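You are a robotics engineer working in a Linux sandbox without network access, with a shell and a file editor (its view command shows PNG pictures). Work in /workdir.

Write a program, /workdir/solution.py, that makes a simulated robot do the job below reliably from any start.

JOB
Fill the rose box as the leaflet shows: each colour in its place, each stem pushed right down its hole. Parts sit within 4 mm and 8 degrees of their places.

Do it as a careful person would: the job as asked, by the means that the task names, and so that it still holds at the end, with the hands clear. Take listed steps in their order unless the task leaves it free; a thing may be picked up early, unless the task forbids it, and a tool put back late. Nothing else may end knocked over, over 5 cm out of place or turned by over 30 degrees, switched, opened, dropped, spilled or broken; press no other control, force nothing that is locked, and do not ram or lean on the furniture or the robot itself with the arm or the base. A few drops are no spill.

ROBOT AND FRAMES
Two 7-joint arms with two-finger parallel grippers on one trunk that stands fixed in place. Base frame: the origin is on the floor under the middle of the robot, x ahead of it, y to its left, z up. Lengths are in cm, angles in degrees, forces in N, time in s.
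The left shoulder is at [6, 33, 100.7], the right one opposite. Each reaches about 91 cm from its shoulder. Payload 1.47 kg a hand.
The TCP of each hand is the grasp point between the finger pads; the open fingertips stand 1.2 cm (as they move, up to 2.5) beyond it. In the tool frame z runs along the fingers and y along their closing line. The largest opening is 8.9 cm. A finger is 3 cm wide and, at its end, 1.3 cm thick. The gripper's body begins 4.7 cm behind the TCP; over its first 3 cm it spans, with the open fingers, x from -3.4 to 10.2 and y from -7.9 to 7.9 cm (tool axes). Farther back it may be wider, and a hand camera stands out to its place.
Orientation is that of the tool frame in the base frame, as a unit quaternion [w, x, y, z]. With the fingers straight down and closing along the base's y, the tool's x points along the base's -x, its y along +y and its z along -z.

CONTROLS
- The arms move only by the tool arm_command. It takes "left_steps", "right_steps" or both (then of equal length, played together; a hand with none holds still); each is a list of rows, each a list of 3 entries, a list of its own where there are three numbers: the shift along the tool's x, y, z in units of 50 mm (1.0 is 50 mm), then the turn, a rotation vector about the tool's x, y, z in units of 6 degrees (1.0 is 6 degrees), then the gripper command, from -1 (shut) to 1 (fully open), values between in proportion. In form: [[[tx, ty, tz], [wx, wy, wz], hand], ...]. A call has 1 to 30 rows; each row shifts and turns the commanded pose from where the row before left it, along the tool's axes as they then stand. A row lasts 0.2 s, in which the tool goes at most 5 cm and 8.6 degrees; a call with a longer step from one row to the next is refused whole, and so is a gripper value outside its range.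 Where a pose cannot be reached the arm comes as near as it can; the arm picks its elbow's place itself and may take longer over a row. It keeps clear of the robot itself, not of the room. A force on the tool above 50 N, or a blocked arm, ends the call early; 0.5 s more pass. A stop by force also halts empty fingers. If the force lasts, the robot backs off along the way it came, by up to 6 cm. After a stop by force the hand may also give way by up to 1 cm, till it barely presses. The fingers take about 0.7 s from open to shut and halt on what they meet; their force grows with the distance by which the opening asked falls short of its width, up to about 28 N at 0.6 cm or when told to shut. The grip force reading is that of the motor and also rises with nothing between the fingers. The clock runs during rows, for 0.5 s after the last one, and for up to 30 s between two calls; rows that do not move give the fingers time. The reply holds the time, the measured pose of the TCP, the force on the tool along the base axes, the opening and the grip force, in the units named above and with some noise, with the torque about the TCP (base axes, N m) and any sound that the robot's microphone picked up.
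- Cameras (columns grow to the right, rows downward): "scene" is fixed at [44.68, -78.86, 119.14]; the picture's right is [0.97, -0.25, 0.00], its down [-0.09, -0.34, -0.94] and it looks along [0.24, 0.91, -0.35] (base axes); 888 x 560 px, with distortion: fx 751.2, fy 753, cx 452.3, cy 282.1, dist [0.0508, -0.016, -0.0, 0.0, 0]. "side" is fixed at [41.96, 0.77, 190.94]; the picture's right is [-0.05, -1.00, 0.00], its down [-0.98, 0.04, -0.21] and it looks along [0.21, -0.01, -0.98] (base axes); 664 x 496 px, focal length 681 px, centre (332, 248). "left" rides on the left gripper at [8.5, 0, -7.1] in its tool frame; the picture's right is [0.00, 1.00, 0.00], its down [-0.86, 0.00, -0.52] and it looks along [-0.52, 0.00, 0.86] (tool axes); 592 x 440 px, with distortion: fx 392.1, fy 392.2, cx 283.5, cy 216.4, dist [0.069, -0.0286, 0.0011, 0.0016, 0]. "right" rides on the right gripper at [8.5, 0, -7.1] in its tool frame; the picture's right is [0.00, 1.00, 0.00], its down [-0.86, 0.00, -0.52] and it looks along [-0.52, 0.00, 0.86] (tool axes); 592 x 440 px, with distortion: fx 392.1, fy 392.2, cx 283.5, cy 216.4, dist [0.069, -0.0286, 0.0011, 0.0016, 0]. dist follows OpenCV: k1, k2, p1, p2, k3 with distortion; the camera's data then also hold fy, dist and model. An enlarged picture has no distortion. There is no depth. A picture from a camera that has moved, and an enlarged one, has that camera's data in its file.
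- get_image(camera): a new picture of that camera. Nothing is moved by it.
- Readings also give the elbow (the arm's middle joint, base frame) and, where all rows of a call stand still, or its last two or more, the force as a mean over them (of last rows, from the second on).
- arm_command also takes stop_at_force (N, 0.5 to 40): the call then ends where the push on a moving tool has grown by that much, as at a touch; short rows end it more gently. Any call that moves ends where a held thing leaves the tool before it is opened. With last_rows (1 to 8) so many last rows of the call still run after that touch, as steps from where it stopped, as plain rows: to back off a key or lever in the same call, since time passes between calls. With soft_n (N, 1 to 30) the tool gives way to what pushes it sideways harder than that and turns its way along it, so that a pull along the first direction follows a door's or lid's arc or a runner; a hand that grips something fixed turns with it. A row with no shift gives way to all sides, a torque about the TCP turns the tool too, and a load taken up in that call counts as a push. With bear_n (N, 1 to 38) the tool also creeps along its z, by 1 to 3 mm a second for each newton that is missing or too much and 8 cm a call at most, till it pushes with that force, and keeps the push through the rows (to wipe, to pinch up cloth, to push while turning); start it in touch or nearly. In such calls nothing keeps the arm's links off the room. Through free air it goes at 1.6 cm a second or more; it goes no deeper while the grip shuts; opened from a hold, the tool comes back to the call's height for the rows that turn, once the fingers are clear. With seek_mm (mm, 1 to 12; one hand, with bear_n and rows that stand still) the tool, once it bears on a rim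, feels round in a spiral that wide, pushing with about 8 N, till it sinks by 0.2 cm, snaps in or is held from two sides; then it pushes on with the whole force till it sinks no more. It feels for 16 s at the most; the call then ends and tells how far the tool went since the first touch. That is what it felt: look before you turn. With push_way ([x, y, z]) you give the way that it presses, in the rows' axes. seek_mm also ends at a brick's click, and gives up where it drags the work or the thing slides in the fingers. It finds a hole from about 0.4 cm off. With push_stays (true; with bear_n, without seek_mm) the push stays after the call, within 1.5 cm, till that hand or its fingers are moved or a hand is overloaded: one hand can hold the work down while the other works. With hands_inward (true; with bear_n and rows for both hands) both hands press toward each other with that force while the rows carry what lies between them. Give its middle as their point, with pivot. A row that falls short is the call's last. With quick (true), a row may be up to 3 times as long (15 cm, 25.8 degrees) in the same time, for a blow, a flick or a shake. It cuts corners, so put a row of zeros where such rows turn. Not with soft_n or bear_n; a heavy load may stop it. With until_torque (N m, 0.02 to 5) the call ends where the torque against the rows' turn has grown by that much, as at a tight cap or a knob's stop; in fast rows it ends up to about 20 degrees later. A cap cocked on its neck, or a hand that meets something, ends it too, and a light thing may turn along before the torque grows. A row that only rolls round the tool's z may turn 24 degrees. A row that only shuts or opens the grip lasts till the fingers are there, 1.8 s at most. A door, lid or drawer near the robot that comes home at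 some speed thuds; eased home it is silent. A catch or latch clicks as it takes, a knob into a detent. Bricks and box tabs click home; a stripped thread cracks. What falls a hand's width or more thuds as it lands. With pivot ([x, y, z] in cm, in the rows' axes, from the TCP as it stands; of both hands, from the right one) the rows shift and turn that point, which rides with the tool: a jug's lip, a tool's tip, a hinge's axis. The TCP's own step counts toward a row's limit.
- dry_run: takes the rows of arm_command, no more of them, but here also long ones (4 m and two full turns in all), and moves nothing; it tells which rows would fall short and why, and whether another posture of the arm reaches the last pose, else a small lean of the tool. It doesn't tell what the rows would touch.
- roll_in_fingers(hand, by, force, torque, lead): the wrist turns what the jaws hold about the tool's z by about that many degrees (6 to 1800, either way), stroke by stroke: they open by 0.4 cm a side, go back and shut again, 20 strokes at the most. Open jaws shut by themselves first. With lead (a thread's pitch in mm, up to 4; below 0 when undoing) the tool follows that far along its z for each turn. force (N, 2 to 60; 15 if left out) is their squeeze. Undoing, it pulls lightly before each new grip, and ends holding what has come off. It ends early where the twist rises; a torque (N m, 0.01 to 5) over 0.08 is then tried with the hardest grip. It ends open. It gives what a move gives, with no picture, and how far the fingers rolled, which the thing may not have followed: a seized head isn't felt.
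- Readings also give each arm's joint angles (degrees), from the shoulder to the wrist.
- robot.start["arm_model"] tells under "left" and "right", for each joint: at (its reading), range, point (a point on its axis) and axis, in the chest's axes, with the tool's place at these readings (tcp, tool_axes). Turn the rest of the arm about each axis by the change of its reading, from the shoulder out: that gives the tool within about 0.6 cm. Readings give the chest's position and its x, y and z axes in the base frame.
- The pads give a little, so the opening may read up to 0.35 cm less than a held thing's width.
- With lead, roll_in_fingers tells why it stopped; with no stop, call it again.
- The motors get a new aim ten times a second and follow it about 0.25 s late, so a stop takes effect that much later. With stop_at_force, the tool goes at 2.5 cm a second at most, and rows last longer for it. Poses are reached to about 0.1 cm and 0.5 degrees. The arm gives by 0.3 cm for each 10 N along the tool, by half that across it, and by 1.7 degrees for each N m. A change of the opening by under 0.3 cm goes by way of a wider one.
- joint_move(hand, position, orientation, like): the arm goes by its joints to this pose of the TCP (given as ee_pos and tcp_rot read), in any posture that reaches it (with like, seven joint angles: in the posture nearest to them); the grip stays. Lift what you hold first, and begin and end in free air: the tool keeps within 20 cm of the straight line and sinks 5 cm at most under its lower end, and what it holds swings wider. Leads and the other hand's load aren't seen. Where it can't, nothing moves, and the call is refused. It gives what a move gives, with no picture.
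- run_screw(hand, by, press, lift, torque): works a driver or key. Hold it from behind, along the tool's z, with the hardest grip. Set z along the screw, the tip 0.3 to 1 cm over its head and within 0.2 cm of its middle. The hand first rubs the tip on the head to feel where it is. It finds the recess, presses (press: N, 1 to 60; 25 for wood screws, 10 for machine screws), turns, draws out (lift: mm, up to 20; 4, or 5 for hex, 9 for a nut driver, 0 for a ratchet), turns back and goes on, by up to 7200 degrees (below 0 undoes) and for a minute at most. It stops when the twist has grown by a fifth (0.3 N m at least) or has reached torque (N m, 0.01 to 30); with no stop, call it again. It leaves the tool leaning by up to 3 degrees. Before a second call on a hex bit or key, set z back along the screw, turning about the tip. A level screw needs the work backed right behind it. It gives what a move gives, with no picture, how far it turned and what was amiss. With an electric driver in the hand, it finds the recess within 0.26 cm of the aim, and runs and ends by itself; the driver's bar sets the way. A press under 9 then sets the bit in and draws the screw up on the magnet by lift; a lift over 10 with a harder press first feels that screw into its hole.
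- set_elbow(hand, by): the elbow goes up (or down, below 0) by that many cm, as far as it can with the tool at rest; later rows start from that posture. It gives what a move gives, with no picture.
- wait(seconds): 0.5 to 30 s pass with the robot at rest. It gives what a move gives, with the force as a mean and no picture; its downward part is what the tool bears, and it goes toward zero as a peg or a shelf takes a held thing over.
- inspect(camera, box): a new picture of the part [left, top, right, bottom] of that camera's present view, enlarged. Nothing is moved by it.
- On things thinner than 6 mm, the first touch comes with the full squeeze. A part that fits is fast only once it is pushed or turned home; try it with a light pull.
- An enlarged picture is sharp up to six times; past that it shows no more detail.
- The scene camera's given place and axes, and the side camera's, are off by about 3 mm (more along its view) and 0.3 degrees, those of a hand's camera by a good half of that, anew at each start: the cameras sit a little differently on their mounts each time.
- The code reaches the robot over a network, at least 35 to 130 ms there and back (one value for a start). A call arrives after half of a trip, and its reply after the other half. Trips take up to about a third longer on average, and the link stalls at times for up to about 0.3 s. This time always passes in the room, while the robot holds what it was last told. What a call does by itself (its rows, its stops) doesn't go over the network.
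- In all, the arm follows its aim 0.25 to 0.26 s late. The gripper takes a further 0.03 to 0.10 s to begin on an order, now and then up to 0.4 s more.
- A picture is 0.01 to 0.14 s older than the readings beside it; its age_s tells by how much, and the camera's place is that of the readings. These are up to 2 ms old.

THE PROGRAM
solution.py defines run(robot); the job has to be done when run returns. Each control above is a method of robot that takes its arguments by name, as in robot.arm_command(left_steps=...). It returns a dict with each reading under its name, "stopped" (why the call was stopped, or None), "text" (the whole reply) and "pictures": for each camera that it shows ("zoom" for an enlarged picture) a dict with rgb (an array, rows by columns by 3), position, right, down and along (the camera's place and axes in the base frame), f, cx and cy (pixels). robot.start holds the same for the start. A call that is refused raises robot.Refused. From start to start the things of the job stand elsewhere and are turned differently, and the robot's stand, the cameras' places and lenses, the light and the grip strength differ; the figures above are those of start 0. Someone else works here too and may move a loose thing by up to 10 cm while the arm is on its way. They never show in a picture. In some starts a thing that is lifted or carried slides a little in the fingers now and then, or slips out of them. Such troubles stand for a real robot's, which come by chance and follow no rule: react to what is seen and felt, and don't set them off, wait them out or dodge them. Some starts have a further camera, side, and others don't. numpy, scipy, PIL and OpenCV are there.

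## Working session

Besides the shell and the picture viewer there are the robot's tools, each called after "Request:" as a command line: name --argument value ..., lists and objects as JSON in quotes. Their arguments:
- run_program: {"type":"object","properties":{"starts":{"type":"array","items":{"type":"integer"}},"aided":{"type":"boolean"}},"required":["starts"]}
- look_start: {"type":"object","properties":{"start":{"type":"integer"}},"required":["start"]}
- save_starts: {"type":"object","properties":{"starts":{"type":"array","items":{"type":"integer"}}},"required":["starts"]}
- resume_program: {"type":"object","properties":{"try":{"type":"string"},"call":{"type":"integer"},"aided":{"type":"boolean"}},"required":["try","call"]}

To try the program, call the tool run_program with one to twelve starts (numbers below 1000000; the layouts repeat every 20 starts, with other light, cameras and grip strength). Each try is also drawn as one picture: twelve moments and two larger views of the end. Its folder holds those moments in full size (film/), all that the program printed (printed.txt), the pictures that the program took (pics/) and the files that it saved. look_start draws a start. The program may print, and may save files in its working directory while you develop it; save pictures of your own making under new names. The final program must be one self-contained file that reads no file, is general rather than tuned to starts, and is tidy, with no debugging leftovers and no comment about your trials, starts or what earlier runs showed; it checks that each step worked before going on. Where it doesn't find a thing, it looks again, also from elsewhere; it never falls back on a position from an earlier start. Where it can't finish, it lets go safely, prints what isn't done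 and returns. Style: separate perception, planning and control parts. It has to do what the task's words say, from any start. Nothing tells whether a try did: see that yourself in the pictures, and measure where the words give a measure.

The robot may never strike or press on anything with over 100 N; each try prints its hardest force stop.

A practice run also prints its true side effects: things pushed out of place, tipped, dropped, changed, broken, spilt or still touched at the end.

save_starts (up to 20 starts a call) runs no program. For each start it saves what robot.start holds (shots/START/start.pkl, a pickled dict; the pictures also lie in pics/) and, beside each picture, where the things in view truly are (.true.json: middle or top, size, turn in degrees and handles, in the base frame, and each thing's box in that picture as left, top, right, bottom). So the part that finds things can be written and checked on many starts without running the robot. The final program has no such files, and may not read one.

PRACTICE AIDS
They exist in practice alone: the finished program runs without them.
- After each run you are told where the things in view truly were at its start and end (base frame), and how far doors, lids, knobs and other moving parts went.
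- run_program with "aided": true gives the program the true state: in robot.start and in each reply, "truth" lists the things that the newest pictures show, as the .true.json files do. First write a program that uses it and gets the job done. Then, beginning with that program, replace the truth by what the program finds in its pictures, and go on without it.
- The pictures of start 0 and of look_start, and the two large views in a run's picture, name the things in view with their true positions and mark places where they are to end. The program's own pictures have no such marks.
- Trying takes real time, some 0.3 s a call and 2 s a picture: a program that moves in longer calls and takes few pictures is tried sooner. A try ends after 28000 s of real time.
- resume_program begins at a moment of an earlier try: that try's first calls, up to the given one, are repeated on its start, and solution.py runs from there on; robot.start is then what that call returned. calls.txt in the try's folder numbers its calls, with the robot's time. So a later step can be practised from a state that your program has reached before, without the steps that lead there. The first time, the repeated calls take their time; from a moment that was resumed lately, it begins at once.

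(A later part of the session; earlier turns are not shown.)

```bash
cd /workdir; ls; wc -l src/*.py; cat build.sh; awk 'length>100' src/*.py
```

```text
ba.py
build.sh
cal.pkl
cands.pkl
close.pkl
col.py
data.py
dd.py
dev.py
ed.py
explore1.py
explore2.py
explore3.py
explore4.py
fallen.pkl
geo.py
heads.pkl
lib.py
m.png
mont.py
pics
proto.py
r0.pkl
r1.pkl
rec.sh
rec2.sh
runs
shots
solution.py
src
src_v1
src_v2
st.pkl
stands.pkl
start0
stats.py
summ.py
summ2.py
t1.py
t10.py
t11.py
t12.py
t13.py
t14.py
t15.py
t16.py
t17.py
t18.py
t19.py
t2.py
t20.py
t21.py
t22.py
t23.py
t24.py
t25.py
t26.py
t27.py
t28.py
t29.py
t3.py
t30.py
t31.py
t32.py
t33.py
t34.py
t35.py
t36.py
t37.py
t38.py
t39.py
t4.py
t40.py
t41.py
t5.py
t6.py
t7.py
t8.py
t9.py
v1.py
x1.py
x10.py
x11.py
x2.py
x3.py
x4.py
x5.py
x6.py
x7.py
x8.py
x9.py
  160 src/a_head.py
  110 src/b_view.py
  131 src/c_box.py
   93 src/d_heads.py
   47 src/e_leaflet.py
   60 src/f_stem.py
   32 src/g_spin.py
   71 src/g_tfallen.py
  329 src/h_plan.py
  136 src/i_arm.py
  456 src/j_job.py
 1625 total
#!/bin/bash
# build.sh [extra files...] : concatenates src/*.py (+ extras) into solution.py
cd /workdir; cat src/*.py "$@" > solution.py; python3 -m pyflakes solution.py 2>/dev/null; python3 -c "import solution"; wc -l solution.py
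```

```bash
cd /workdir; cat src/h_plan.py
```

```text
# --------------------------------------------------------------------------------------------
# Planning: where to look and how to carry
# --------------------------------------------------------------------------------------------

SHOULDER = np.array([6.0, 33.0, 100.7])
ARM_LENGTH, WRIST_OFFSET, TOOL_LENGTH = 64.9, 7.6, 24.7
CAMERA_PLACE, CAMERA_AIM = np.array([8.5, 0, -7.1]), np.array([-0.52, 0, 0.86])     # tool's frame
READY_JOINTS = [10, 0, -10, 90, 0, 70]

FILLING_ORDER = (1, 0, 2, 3, 6, 7, 5, 4)    # the far row first, as in the leaflet
HAND_YAW = 47                   # the fingers close diagonally, between the neighbouring heads
HAND_LEAN = 15
GRIP_LENGTH = 9.2               # from the stem's tip to the TCP
VIEW_LIFT = 9.0                 # of the TCP over its grip, to look at a head
SAFE_HEIGHT = 19.0              # of the TCP, to move and turn freely
CARRY_HEIGHT = 6.0              # of a held stem's tip, to pass over heads
HOVER_HEIGHT = 2.0
STOCK_RADIUS = 15.0             # allows for a moved stand, but leaves out the leaflet's roses
APPROACH_OPENING, RELEASE_OPENING, PINCH_OPENING, WIDEST = 6.0, 5.6, 2.4, 8.9


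@dataclass
class Scene:
    """What is known about the things on the table."""

    box: Box
    first_box: Box              # as it stood between the stands at the start
    pattern: tuple = ()
    stock: list = field(default_factory=list)       # the heads of the roses that stand ready
    stands: list = field(default_factory=list)      # each as a Box round its middle
    covered: list = field(default_factory=list)     # holes that show neither ring nor rose
    open_holes: list = field(default_factory=lambda: list(FILLING_ORDER))

    def side_of(self, point):
        return 1 if point[1] > self.box.middle[1] else -1

    @property
    def heads(self):
        seated = np.delete(self.box.seats, self.open_holes, axis=0)
        return [*seated, *(head.middle for head in self.stock)]

    @property
    def empty_holes(self):
        return [number for number in self.open_holes if number not in self.covered
                and all(level_distance(head, self.box.holes[number]) > 1 for head in self.heads)]

    def lacks(self, colour):
        """Whether fewer roses of a colour stand ready than the open holes need."""
        needed = sum(self.pattern[number] == colour for number in self.open_holes)
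        return sum(head.colour == colour for head in self.stock) < needed

    def stock_place(self, side):
        """The point amid the heads in a stand, as the kit is laid out."""
        offset = [0, side * (BOX_HALF[1] + GAP + STAND_HALF[1]), STAND_TIP_HEIGHT + HEAD_MIDDLE]
        return self.first_box.middle + turn(UP, self.first_box.yaw) @ offset

    def off_the_stands(self, point):
        return not any(stand.covers(point, STAND_HALF) for stand in self.stands)

    def note_stands(self):
        """Take the stands to be where the roses stand now."""
        for side in SIDES.values():
            middles = [head.middle for head in self.stock if self.side_of(head.middle) == side]
            if middles:
                self.stands.append(Box(np.mean(middles, axis=0), self.box.yaw))

    def carry_height(self, start, goal):
        """How high a held stem's tip travels: low, unless a head is or may be in the way."""
        path = np.linspace(start, goal, 50)
        clear = all(level_distance(path, head).min() > HEAD_RADIUS + 1 for head in self.heads)
        all_known = len(self.stock) + 1 >= len(self.open_holes)
        return HOVER_HEIGHT if clear and all_known else CARRY_HEIGHT

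    def clearance(self, points, floor):
        """The least height of points over a floor and over the box, stands and heads on it."""
        z = self.box.foam_z
        heights = np.full(points.shape[:-1], floor)
        for stand in self.stands:
            heights[stand.covers(points, STAND_HALF + 0.5)] = z + STAND_HEIGHT
        heights[self.box.covers(points, BOX_HALF + 0.3)] = z + RIM_HEIGHT
        heights[self.box.covers(points, FOAM_HALF - 0.3)] = z
        for head in self.heads:
            under = level_distance(points, head) < HEAD_RADIUS + 0.3
            heights[under] = head[2] + ROSE_LENGTH - HEAD_MIDDLE
        return np.min(points[..., 2] - heights, axis=0)


def from_shoulder(side, pose):
    """The way from the shoulder to the wrist's last joint, in the tool's axes."""
    return (pose.backed(TOOL_LENGTH).position - SHOULDER * [1, side, 1]) @ pose.rotation


def spare_reach(side, pose):
    x, y, z = from_shoulder(side, pose)
    return ARM_LENGTH - np.hypot(np.hypot(x, y) - WRIST_OFFSET, z)


def posture(side, pose):
    """Joint angles near to those that give a pose with the elbow up."""
    x, y, _ = from_shoulder(side, pose)
    return [*READY_JOINTS, float(np.clip(side * np.degrees(np.arctan2(y, x)), -165, 165))]


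def pointing(yaw, lean):
    """The fingers down, then leaning toward a heading; the camera follows behind them."""
    return turn(UP, yaw) @ turn([0, 1, 0], -lean) @ np.diag([-1.0, 1.0, -1.0])


def side_pose(side, origin, x, y, z, yaw=HAND_YAW, lean=HAND_LEAN):
    """A pose given for the left hand, mirrored for the right one."""
    return Pose(origin + np.array([x, side * y, z], float), pointing(-side * yaw, lean))


def rest_pose(side):
    return side_pose(side, 0, 50, 30, 103)


def box_search_poses(side):
    return [side_pose(side, 0, *place) for place in
            [(60, 10, 102), (62, 8, 110, HAND_YAW, 10), (52, 10, 106), (66, 4, 106), (60, 20, 108)]]


def calibration_poses(side, box):
    return [side_pose(side, box.middle, *place) for place in
            [(-3.5, 8, 19, 90, 0), (-7.5, 10, 21), (-1.5, 18, 19, 35, 30)]]


def leaflet_poses(side, box):
    return [side_pose(side, box.middle, *place) for place in
            [(-3, 20, 22, 35, 35), (-8, 14, 22, 35, 40), (-3, 26, 22, 50, 40)]]


def stand_poses(side, box):
    return [side_pose(side, box.middle, *place, lean=5) for place in
            [(-5.5, 26, 21), (-5.5, 28, 28), (-13, 32, 24), (1, 32, 24), (-10, 20, 24)]]


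def half_box_pose(side, box):
    return side_pose(side, box.middle, -1, 7.5, 16, lean=5)


def watch_pose(side, box, number, attempt=0):
    """From here a hand's camera looks at a hole that the other hand works on."""
    aside = max(7, side * (box.holes[number] - box.middle)[1] + 10.2)
    return side_pose(side, box.middle, -13.4 - attempt, aside, 13.5 + attempt, lean=35)


def working_rotation(side, yaw):
    """The hand's orientation at a thing turned by yaw, as far as the wrist follows it."""
    return pointing(-side * np.clip(HAND_YAW - side * yaw, 36, 100), HAND_LEAN)


def hand_outline(opening):
    """Points on the fingers, their links, the body, camera and wrist; in the tool's frame."""
    fingers = [(x, side * (opening / 2 + thickness * share), z)
               for z, thickness in [(2.4, 1.3), (0, 1.8), (-2, 3.5)]
               for x, side, share in product((-1.5, 0, 1.5), (-1, 1), (0, 0.5, 1))]
    links = product((-1.5, 1.5), np.linspace(-7.9, 7.9, 9), [-3.9])
    body = [(x, y, z) for z, half in [(-4.7, 2.7), (-8, 3.6)]
            for x, y in product(np.linspace(-half, half, 5), np.linspace(-7.9, 7.9, 9))]
    camera = product(np.linspace(5, 10.4, 4), (-2.8, 0, 2.8), (-5.5, -9))
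    wrist = [(*point, z) for point in 6 * circle(16) for z in (-12, -17, -22)]
    return np.array([*fingers, *links, *body, *camera, *wrist])


def grip_pose(side, middle, scene):
    """The usual grip on a standing rose's head, turned further if something is in the way."""
    position = middle + (GRIP_LENGTH - HEAD_MIDDLE) * UP
    if scene.box.covers(middle):
        return Pose(position, working_rotation(side, scene.box.yaw))
    usual = working_rotation(side, scene.first_box.yaw)
    poses = [Pose(position, turn(UP, -side * more) @ usual) for more in range(0, 111, 10)]

    def room(pose):
        outline = position + hand_outline(APPROACH_OPENING) @ pose.rotation.T
        return round(min(scene.clearance(outline, -np.inf), spare_reach(side, pose), 0))

    return max(poses, key=room)


def upright_pose(held, rotation, tip):
    """The pose nearest to an orientation in which the held stem stands upright on a point."""
    rotation = turn_between(rotation @ held.axis, UP) @ rotation
    return Pose(tip - rotation @ held.tip, rotation)


def waiting_pose(side, held, box, aside, height=SAFE_HEIGHT - GRIP_LENGTH):
    """Holds a rose upright over the table, some way aside from the box's middle."""
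    tip = side_pose(side, box.middle, 0, aside, height)
    return upright_pose(held, tip.rotation, tip.position)


# --------------------------------------------------------------------------------------------
# Planning: fetching back a fallen rose
# --------------------------------------------------------------------------------------------

PINCH_LENGTH = 2.1              # from the stem's tip to where the fingers pinch it
CLEARING_LIFT = 12.0            # takes a rose from the table to above all others
FREE_ASIDE = 42                 # so far from the box's middle the table is bare
TAKER_LEAN = 28                 # of the fingers against the stem, as they take a head over


def fallen_guesses(place, box):
    """Where to look for a lost rose: at a place, then all over the table, the nearest first."""
    spots = [[x, side * y] for side in SIDES.values() for x, y in
             [(46, 10), (46, 32), (46, 54), (66, 5), (66, 32), (66, 54), (82, 14), (82, 38)]]
    guesses = [Stem(at_height(spot, box.foam_z + STEM_LENGTH), -UP) for spot in [place, *spots]]
    guesses += [Stem(box.middle + [-2.5, side * (BOX_HALF[1] + GAP / 2), BOARD_HEIGHT + 1.5],
                     heading(box.yaw)) for side in SIDES.values()]
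    return sorted(guesses, key=lambda guess: level_distance(guess.tip, place))


def stem_poses(side, stem, scene):
    """Three poses, well apart, that show a stem from its side and past all that stands near."""
    middle = stem.point(STEM_LENGTH / 2)
    ranked = []
    for x, y, yaw, lean in product(range(-16, 7, 2), range(-12, 15, 2), (36, 60), (0, 15)):
        pose = side_pose(side, at_height(middle, scene.box.foam_z), x, y, 15, yaw, lean)
        camera = pose.position + pose.rotation @ CAMERA_PLACE
        sight = middle - camera
        off_centre = angle_between(sight, pose.rotation @ CAMERA_AIM)
        if off_centre < 20 and spare_reach(side, pose) > 0:
            lines = np.linspace(stem.point(np.arange(0.5, STEM_LENGTH)), camera, 30)[1:]
            in_sight = np.mean(scene.clearance(lines, -np.inf) > 0)
            broadside = min(np.linalg.norm(np.cross(unit(sight), stem.axis)), 0.6)
            merit = in_sight + broadside - (np.linalg.norm(sight) + off_centre) / 100
            ranked.append((merit, sight, pose))
    chosen = []
    while ranked and len(chosen) < 3:
        _, taken, best = max(ranked, key=lambda choice: choice[0])
        chosen.append(best)
        # Views that lie in one plane with the stem say little about its distance.
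        ranked = [(merit - 0.3 * (angle_between(*np.cross([sight, taken], stem.axis)) < 10),
                   sight, pose)
                  for merit, sight, pose in ranked if angle_between(sight, taken) > 18]
    return chosen


def setting_grips(stem):
    """Poses and openings that take a loose rose from the top of its head, or pinch its stem."""
    for lean, yaw in [(0, 0), *product(range(8, 57, 8), range(0, 360, 20))]:
        fingers = pointing(yaw, lean)[:, 2]
        angle = angle_between(fingers, stem.axis)
        if 7 < angle < 128:
            position, opening = stem.point(PINCH_LENGTH) - 1.7 * fingers, PINCH_OPENING
        elif 147 < angle < 168:
            position, opening = stem.point(HEAD_MIDDLE) - 1.3 * fingers, APPROACH_OPENING
        else:
            continue
        # The camera goes toward the tip, unless the fingers lean well away from the head.
        for camera_side in (1, -1) if angle < 80 else (1,):
            closing = camera_side * unit(np.cross(stem.axis, fingers))
            yield Pose(position, np.c_[np.cross(closing, fingers), closing, fingers]), opening


def lifting_grips(stem, box):
    """Poses and openings that take a head from above, only to lay the rose in a better place."""
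    for yaw, lean in product(range(0, 360, 15), range(-42, 43, 6)):
        grip = Pose(stem.point(HEAD_MIDDLE), pointing(box.yaw + yaw, lean)).backed(1.9)
        if abs(stem.axis @ grip.rotation[:, 2]) < 0.8:
            yield grip, APPROACH_OPENING


def settled(stem, box):
    """A rose whose head is down between the box and a stand can only lie midway between them."""
    head = box.local(stem.point(HEAD_MIDDLE))
    bed = [head[0], np.copysign(BOX_HALF[1] + GAP / 2, head[1]), BOARD_HEIGHT + HEAD_RADIUS]
    if abs(head[0]) > STAND_HALF[0] + 1 or np.linalg.norm(bed - head) > 1.8:
        return stem
    return Stem(stem.tip + turn(UP, box.yaw) @ (bed - head), stem.axis)


def overhead(pose, box):
    """Where the way down to a pose begins: above it, and drawn back to spare the arm's reach."""
    lifted = pose.raised(CLEARING_LIFT)
    return lifted.backed(max(box.foam_z + SAFE_HEIGHT - lifted.position[2], 0))


def hand_merit(side, pose, opening, floor, scene):
    """How roomy and well within reach a pose and the way to it are; None if it won't do."""
    reach = min(spare_reach(side, pose), spare_reach(side, pose.raised(CLEARING_LIFT)))
    if reach < 0.5:
        return None
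    near = pose.backed(4).position
    way = [*np.linspace(pose.position, near, 3),
           *np.linspace(near, overhead(pose, scene.box).position, 6)[1:3]]
    outline = hand_outline(opening) @ pose.rotation.T
    room = scene.clearance(np.concatenate([outline + place for place in way]), floor)
    if room < -0.2:
        return None
    return (min(room, 0.7) + min(reach, 6) / 10 - pose.rotation[2, 2]
            - 0.5 * (abs(posture(side, pose)[6]) > 160))


def plan_grips(grips, stem, scene):
    """The sides, poses and openings of those grips that are free and in reach, the best first."""
    z = scene.box.foam_z
    floor = np.clip(stem.point(HEAD_MIDDLE)[2] - HEAD_RADIUS, z + TABLE_HEIGHT, z + BOARD_HEIGHT)
    ranked = []
    for (grip, opening), side in product(grips, SIDES.values()):
        merit = hand_merit(side, grip, opening, floor, scene)
        if merit is not None:
            ranked.append((merit + 0.3 * (opening == APPROACH_OPENING), side, grip, opening))
    return [choice[1:] for choice in sorted(ranked, key=lambda choice: -choice[0])]


def laying_pose(side, held, rotation, scene):
    """The pose that lays a rose, tilted as it is, on the free table beyond the stand; or None."""
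    head = scene.first_box.middle + [-2, side * FREE_ASIDE, TABLE_HEIGHT + HEAD_RADIUS]
    ranked = []
    for yaw in range(0, 360, 15):
        turned = turn(UP, yaw) @ rotation
        pose = Pose(head - turned @ held.point(HEAD_MIDDLE), turned)
        merit = hand_merit(side, pose, RELEASE_OPENING, -np.inf, scene)
        if merit is not None:
            ranked.append((merit - side * (turned @ held.axis)[1], pose))
    return max(ranked, key=lambda choice: choice[0])[1] if ranked else None


def handover_poses(side, held, box):
    """The hands lean toward each other: one holds a rose by its stem, one takes its head."""
    lean = (180 - angle_between(held.axis, [0, 0, 1]) + TAKER_LEAN) / 2
    head = box.middle + [-3, -2.5 * side, SAFE_HEIGHT + 4]
    camera_side = -np.sign(held.axis[0])
    giving = pointing(-90 * side * camera_side, lean * camera_side)
    taking = pointing(90 * side, lean)
    return Pose(head - giving @ held.point(HEAD_MIDDLE), giving), Pose(head, taking).backed(0.9)
```

```bash
cd /workdir; cat src/j_job.py
```

```text
# --------------------------------------------------------------------------------------------
# Control: looking round
# --------------------------------------------------------------------------------------------

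class Trouble(Exception):
    """A step did not work."""


class Scout:
    """Moves the hands' cameras about to find the things and keep the scene up to date."""

    def __init__(self, arms):
        self.arms = arms
        self.scene = None

    def survey(self):
        for arm in self.arms.values():
            arm.retire()
        box = self.search_box(self.arms.values())
        views = []
        for arm in sorted(self.arms.values(), key=lambda arm: abs(arm.aim.position[1])):
            poses = calibration_poses(arm.side, box) + stand_poses(arm.side, box)[:1]
            views += [(arm.hand, arm.look_from(pose)) for pose in poses]
        box, mounts = calibrate(views, box)
        self.scene = Scene(box, box)
        for arm in self.arms.values():
            arm.mount = mounts[arm.hand]
            arm.white = np.median([view.white for hand, view in views if hand == arm.hand], axis=0)
            self.count_stand(arm, arm.look())
        self.scene.note_stands()
        self.scene.pattern = self.search_leaflet([view for _, view in views])
        return self.scene

    def search_box(self, arms):
        for poses in zip(*(box_search_poses(arm.side) for arm in arms)):
            for arm, pose in zip(arms, poses):
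                view = arm.look_from(pose)
                z = self.scene.box.foam_z if self.scene else foam_height(view)
                box = z and find_box(view, z)
                if box:
                    return box
                arm.retire()
        raise Trouble("the box was not found")

    def search_leaflet(self, views):
        readings = [read_leaflet(view) for view in views]
        for arm in self.arms.values():
            for pose in leaflet_poses(arm.side, self.scene.box):
                if not any(readings):
                    readings.append(read_leaflet(arm.look_from(pose)))
                    arm.retire()
        if not any(readings):
            raise Trouble("the leaflet could not be read")
        return Counter(tuple(reading) for reading in readings if reading).most_common(1)[0][0]

    def look_at_head(self, arm, middle):
        """The head that a hand sees below it where one should stand, or None."""
        view, box = arm.look(), self.scene.box
        if not box.covers(middle):
            return next(iter(find_heads(view, middle, 2.0, expected=True)), None)
        self.scene.box = fit_box(view, box) or box
        return seated_head(view, self.scene.box, level_distance(box.holes, middle).argmin())

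    def count_stand(self, arm, view):
        """Note anew the roses that stand beside the box on an arm's side."""
        scene = self.scene
        place = scene.stock_place(arm.side)

        def beside_box(head):
            return (level_distance(head.middle, place) < STOCK_RADIUS
                    and not scene.box.covers(head.middle, BOX_HALF + 1.5))

        scene.stock = [head for head in scene.stock if not beside_box(head)]
        for head in filter(beside_box, find_heads(view, place, STOCK_RADIUS)):
            leans = bool(scene.stands) and scene.off_the_stands(head.middle)
            scene.stock.append(Head(head.middle - leans * LEANING_SAG * UP, head.colour))

    def count_all(self):
        """Note anew the roses in the stands and in the box's open holes."""
        scene = self.scene
        scene.stock, scene.covered = [], []
        for arm in self.arms.values():
            self.arms[-arm.side].retire()
            view = arm.look_from(half_box_pose(arm.side, scene.box))
            scene.box = fit_box(view, scene.box) or scene.box
            empty, _ = match_holes(view, scene.box, 0.8)
            for number in scene.open_holes:
                if scene.side_of(scene.box.holes[number]) == arm.side and number not in empty:
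                    head = seated_head(view, scene.box, number)
                    if head:
                        scene.stock.append(head)
                    else:
                        scene.covered.append(number)
            self.count_stand(arm, arm.look_from(stand_poses(arm.side, scene.first_box)[0]))

    def choose_rose(self, number):
        """The nearest rose of a hole's colour, looking again if none is known on its side."""
        scene = self.scene
        hole = scene.box.holes[number]
        for side in (scene.side_of(hole), -scene.side_of(hole)):
            for pose in [None] + stand_poses(side, scene.first_box):
                if pose:
                    self.count_stand(self.arms[side], self.arms[side].look_from(pose))
                heads = [head for head in scene.stock if head.colour == scene.pattern[number]
                         and scene.side_of(head.middle) == side]
                if heads:
                    return min(heads, key=lambda head: level_distance(head.middle, hole))
        return None

    def look_for_fallen(self, stem, colour):
        """The stem of a loose rose near a guess, checked by a second look straight at it."""
        scene = self.scene
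        for least in (0.36, 0.5):
            arm = self.arms[scene.side_of(stem.tip)]
            self.arms[-arm.side].retire()
            views = [arm.look_from(pose) for pose in stem_poses(arm.side, stem, scene)]
            stem = find_fallen(views, colour, scene.box, scene.heads, least)
            if not stem:
                return None
        return stem

    def search_lost(self, place, colour):
        """The stem of a rose that got away; None if it stands in a hole or is not found."""
        first, *others = fallen_guesses(place, self.scene.box)
        stem = self.look_for_fallen(first, colour)
        if not stem:
            self.count_all()
        for guess in others:
            if stem or not self.scene.lacks(colour):
                break
            stem = self.look_for_fallen(guess, colour)
        return stem


# --------------------------------------------------------------------------------------------
# Control: the job
# --------------------------------------------------------------------------------------------

TRIES = 4
ATTEMPTS = 8
MOST_TWIST = 11                 # more would bring the fingers against the neighbouring heads


class Job:
    def __init__(self, arms):
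        self.arms = arms
        self.scout = Scout(arms)
        self.scene = self.scout.survey()
        self.marks = {}         # by hole and side: a view of the first grip, and the stem in it
        self.lost_at = None     # where the rose in work got away
        self.last_seen = {}     # by colour: where to look again for one that was not fetched back

    def lost(self, place, what):
        self.lost_at = place
        return Trouble(what)

    def carry(self, arm, goal, step=3.0, force=None):
        arrived = arm.move(goal, step, force)
        self.check_hold(arm)
        return arrived

    def check_hold(self, arm):
        if not arm.holds:
            raise self.lost(arm.pose.position, "the rose slipped out of the fingers")

    def let_go(self, arm):
        arm.set_opening(RELEASE_OPENING if arm.opening > PINCH_OPENING else PINCH_OPENING)
        arm.rise(self.scene.box.foam_z - STEM_LENGTH + GRIP_LENGTH + VIEW_LIFT)

    # ---- Picking

    def pick(self, head, number):
        """Grip a standing rose, with the other hand ready to watch. Gives the arm."""
        scene = self.scene
        arm = self.arms[scene.side_of(head.middle)]
        scene.stock = [other for other in scene.stock if other is not head]
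        arm.set_opening(APPROACH_OPENING, wait=False)
        arm.move(grip_pose(arm.side, head.middle, scene).raised(VIEW_LIFT))
        self.watch(arm, number)
        seen = self.scout.look_at_head(arm, head.middle)
        if not seen or seen.colour != head.colour:
            raise self.lost(head.middle, f"the {head.colour} rose is no longer where it stood")
        grip = grip_pose(arm.side, seen.middle, scene)
        if (arm.move(grip.raised(4.5)) and arm.move(grip.raised(0.5), force=TOUCH_FORCE)
                and arm.move(grip)):
            arm.take(Stem(arm.pose.position - GRIP_LENGTH * UP, UP), refuge=grip)
        if not arm.holds:
            raise self.lost(head.middle, f"the {head.colour} rose could not be gripped")
        if (number, arm.side) not in self.marks:
            self.marks[number, arm.side] = arm.look(), arm.stem
        return arm

    def watch(self, arm, number, attempt=0):
        watcher = self.arms[-arm.side]
        watcher.set_opening(WIDEST, wait=False)
        watcher.move(watch_pose(watcher.side, self.scene.box, number, attempt))

    # ---- Placing

    def tip_pose(self, arm, number, height):
        """The pose that holds the stem upright with its tip at a height over its hole."""
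        box = self.scene.box
        return upright_pose(arm.held, working_rotation(arm.side, box.yaw),
                            box.holes[number] + height * UP)

    def reach_left(self, arm, number):
        return spare_reach(arm.side, self.tip_pose(arm, number, HOVER_HEIGHT))

    def depth(self, arm):
        return self.scene.box.foam_z - arm.stem.tip[2]

    def lift(self, arm, height):
        if height + self.depth(arm) > 0.3:
            self.carry(arm, arm.aim.raised(height + self.depth(arm)), step=1.5)

    def bring_over(self, arm, number):
        height = self.scene.carry_height(arm.stem.tip, self.scene.box.holes[number])
        self.lift(arm, height)
        self.carry(arm, self.tip_pose(arm, number, height))

    def follow_box(self, arm):
        """Take the rose aside while the other hand finds where the box stands now."""
        self.lift(arm, CARRY_HEIGHT)
        self.carry(arm, waiting_pose(arm.side, arm.held, self.scene.first_box, 30))
        self.scene.box = self.scout.search_box([self.arms[-arm.side]])
        self.arms[-arm.side].retire()

    def sight_stem(self, arm, number):
        """Hold the stem close over its hole and measure how it lies in the fingers."""
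        for _ in range(TRIES):
            goal = self.tip_pose(arm, number, HOVER_HEIGHT)
            if np.linalg.norm(goal.position - arm.aim.position) > 0.5:
                if not self.carry(arm, goal, force=TOUCH_FORCE):
                    return False
            near = arm.look()
            box = fit_box(near, self.scene.box)
            if not box:
                self.follow_box(arm)
                return False
            self.scene.box = box
            side = self.arms[-arm.side].look_closely(box.holes[number] + 3.5 * UP)
            guess = arm.stem
            near, side = (anchored(view, box, number) or view for view in (near, side))
            stem = measure_stem(near, side, guess)
            if not stem:
                self.carry(arm, arm.aim)
                return False
            arm.held = arm.pose.to_tool(stem)
            if self.reach_left(arm, number) < 0:
                return False
            shift = np.linalg.norm(stem.tip - guess.tip)
            if shift < 0.6 and angle_between(stem.axis, guess.axis) < 3:
                return True
        return False

    def insert(self, arm, number):
        """Feel the stem into its hole. Tells whether it went in."""
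        for height in (1.2, 0.7):
            self.carry(arm, self.tip_pose(arm, number, height))
        self.carry(arm, self.tip_pose(arm, number, -2), force=TOUCH_FORCE)
        hole = self.scene.box.holes[number]
        return self.depth(arm) > 1.2 and head_in_place(arm.look(), arm.stem, hole)

    def place(self, arm, number):
        """Get the held rose's stem into a hole, unless it stands there already. Gives the hole.

        A rose that sits too askew in the fingers to reach that hole goes into a nearer one.
        """
        if level_distance(arm.stem.tip, self.scene.box.holes[number]) < 1:
            return number
        for attempt in range(TRIES):
            if self.reach_left(arm, number) < 0:
                number = max({number, *self.scene.empty_holes},
                             key=lambda hole: self.reach_left(arm, hole))
            if attempt:
                self.watch(arm, number, attempt)
            self.bring_over(arm, number)
            if self.sight_stem(arm, number) and self.insert(arm, number):
                return number
        raise Trouble("the stem did not find its hole")

    def leave(self, arm, number, colour):
        """Let go of a rose whose stem is in a hole, to grip it anew."""
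        self.let_go(arm)
        self.scene.stock.append(Head(self.scene.box.seats[number], colour))

    def push_home(self, arm, number):
        """Push the stem right down and turn back any spin. Tells whether both are done."""
        free = self.carry(arm, self.tip_pose(arm, number, -STEM_LENGTH - 1.5), force=PUSH_FORCE)
        home = not free and self.depth(arm) > STEM_LENGTH - 0.4
        spin = head_spin(*self.marks[number, arm.side], arm.look())
        if abs(spin) > 2:
            twist = turn(UP, -np.clip(spin, -MOST_TWIST, MOST_TWIST))
            self.carry(arm, Pose(arm.aim.position, twist @ arm.aim.rotation))
        return home and abs(spin) <= MOST_TWIST

    def confirm(self, arm, number):
        """The head in a hole, as the hand sees it from above."""
        seat = self.scene.box.seats[number]
        head = self.scout.look_at_head(arm, seat)
        if not head or head.colour != self.scene.pattern[number]:
            raise self.lost(seat, "the rose is not seen in its hole")
        return head

    # ---- A rose that got away

    def pick_fallen(self, stem, grips):
        """Take up a loose rose by one of some grips. Gives the arm; None if none is in reach."""
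        box = self.scene.box
        for side, grip, opening in plan_grips(grips, stem, self.scene)[:3 * TRIES]:
            arm = self.arms[side]
            self.arms[-side].retire()
            arm.set_opening(opening)
            arm.rise(box.foam_z + SAFE_HEIGHT)
            if arm.swing(overhead(grip, box)):
                break
        else:
            return None
        if arm.move(grip.backed(4), force=TOUCH_FORCE) and not arm.move(grip, force=TOUCH_FORCE):
            arm.move(arm.aim.backed(0.2))
        if np.linalg.norm(arm.pose.position - grip.position) < 0.7:
            arm.take(stem, refuge=grip)
        if not arm.holds:
            raise self.lost(stem.tip, "the fallen rose could not be gripped")
        self.carry(arm, grip.raised(CLEARING_LIFT), step=1.5)
        self.carry(arm, overhead(grip, box))
        return arm

    def bring_closer(self, stem):
        """Lay a rose in the open if it lies where the fingers can't get at its stem."""
        stem = settled(stem, self.scene.box)
        arm = self.pick_fallen(stem, lifting_grips(stem, self.scene.box))
        if not arm:
            raise Trouble("the fallen rose is out of the fingers' reach")
        arm.refuge = laying_pose(arm.side, arm.held, arm.aim.rotation, self.scene) or arm.refuge
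        self.put_down(arm)

    def hand_over(self, giver):
        """Let the other hand take by its head a rose that is held by its stem. Gives that arm."""
        taker, box = self.arms[-giver.side], self.scene.box
        giving, taking = handover_poses(giver.side, giver.held, box)
        taker.set_opening(WIDEST)
        ready = giver.swing(giving) and giver.move(giving)
        self.check_hold(giver)
        if (ready and taker.swing(taking.backed(9)) and taker.move(taking.backed(5))
                and taker.move(taking, force=TOUCH_FORCE)):
            held = taking.to_tool(giver.stem)
            taker.take(giver.stem, waiting_pose(taker.side, held, box, FREE_ASIDE, TABLE_HEIGHT))
        if not taker.holds:
            taker.move(taker.aim.backed(9))
            raise self.lost(taking.position, "the other hand did not get the rose")
        giver.set_opening(PINCH_OPENING)
        giver.move(giver.aim.backed(9))
        giver.retire()
        return taker

    def recover(self, number):
        """Find the rose that got away and, if it has fallen over, stand it in its hole."""
        place, colour = self.lost_at, self.scene.pattern[number]
        self.lost_at = None
        stem = self.scout.search_lost(place, colour)
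        self.last_seen[colour] = stem.tip if stem else place
        if stem:
            arm = self.pick_fallen(stem, setting_grips(stem))
            if not arm:
                self.bring_closer(stem)
                raise Trouble("the fallen rose had to be brought closer first")
            self.scene.covered = []
            if arm.opening < PINCH_OPENING:
                arm = self.hand_over(arm)
            arm.swing(waiting_pose(arm.side, arm.held, self.scene.box, 12))
            self.check_hold(arm)
            self.watch(arm, number)
            self.leave(arm, self.place(arm, number), colour)
        for arm in self.arms.values():
            arm.retire()

    def put_down(self, arm):
        """Lower a held rose where it came from, till it rests on something, and let it go."""
        arm.rise(self.scene.box.foam_z + SAFE_HEIGHT - 2)
        self.arms[-arm.side].retire()
        if arm.swing(overhead(arm.refuge, self.scene.box)):
            arm.move(arm.refuge.raised(CLEARING_LIFT))
        floor = arm.refuge.position[2]
        arm.move(arm.aim.at_height(floor - 0.5), force=TOUCH_FORCE)
        if arm.holds and arm.pose.position[2] > floor + 2:
            arm.feel_for_hole()
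            arm.move(arm.aim.at_height(floor - 0.5), force=TOUCH_FORCE)
        self.lost_at = arm.pose.position
        self.let_go(arm)

    def free_hands(self):
        """Put down a rose that is still held, and bring the open hands up clear of everything."""
        for arm in self.arms.values():
            if arm.holds:
                self.put_down(arm)
            arm.rise(self.scene.box.foam_z + SAFE_HEIGHT - 4)
            arm.set_opening(WIDEST)

    # ---- The whole

    def fill(self, number):
        """Work on a hole till its rose is home, starting afresh after each step that fails."""
        colour = self.scene.pattern[number]
        self.lost_at = self.last_seen.get(colour) if self.scene.lacks(colour) else None
        for _ in range(ATTEMPTS):
            try:
                if self.lost_at is not None:
                    self.recover(number)
                if number in self.scene.covered:
                    print(f"Hole {number + 1}: something covers it.")
                    break
                head = self.scout.choose_rose(number)
                if not head:
                    print(f"Hole {number + 1}: no {colour} rose was found.")
                    break
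                arm = self.pick(head, number)
                hole = self.place(arm, number)
                if hole != number:
                    self.leave(arm, hole, colour)
                    continue
                done = self.push_home(arm, number)
                self.let_go(arm)
                head = self.confirm(arm, number)
                if done:
                    return True
                self.scene.stock.append(head)
            except Trouble as trouble:
                print(f"Hole {number + 1}: {trouble}.")
                self.free_hands()
        return False

    def fill_all(self):
        """Fill the holes in their order, then try once more those that failed."""
        for number in 2 * FILLING_ORDER:
            if number in self.scene.open_holes and self.fill(number):
                self.scene.open_holes.remove(number)


def run(robot):
    arms = {side: Arm(robot, hand) for hand, side in SIDES.items()}
    job = None
    try:
        job = Job(arms)
        job.fill_all()
    except Trouble as trouble:
        print(f"Given up: {trouble}.")
    for arm in arms.values():
        arm.retire()
    undone = job.scene.open_holes if job else FILLING_ORDER
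    if undone:
        print("Not done: holes", ", ".join(str(number + 1) for number in sorted(undone)))
    else:
        print("The box is filled.")
```

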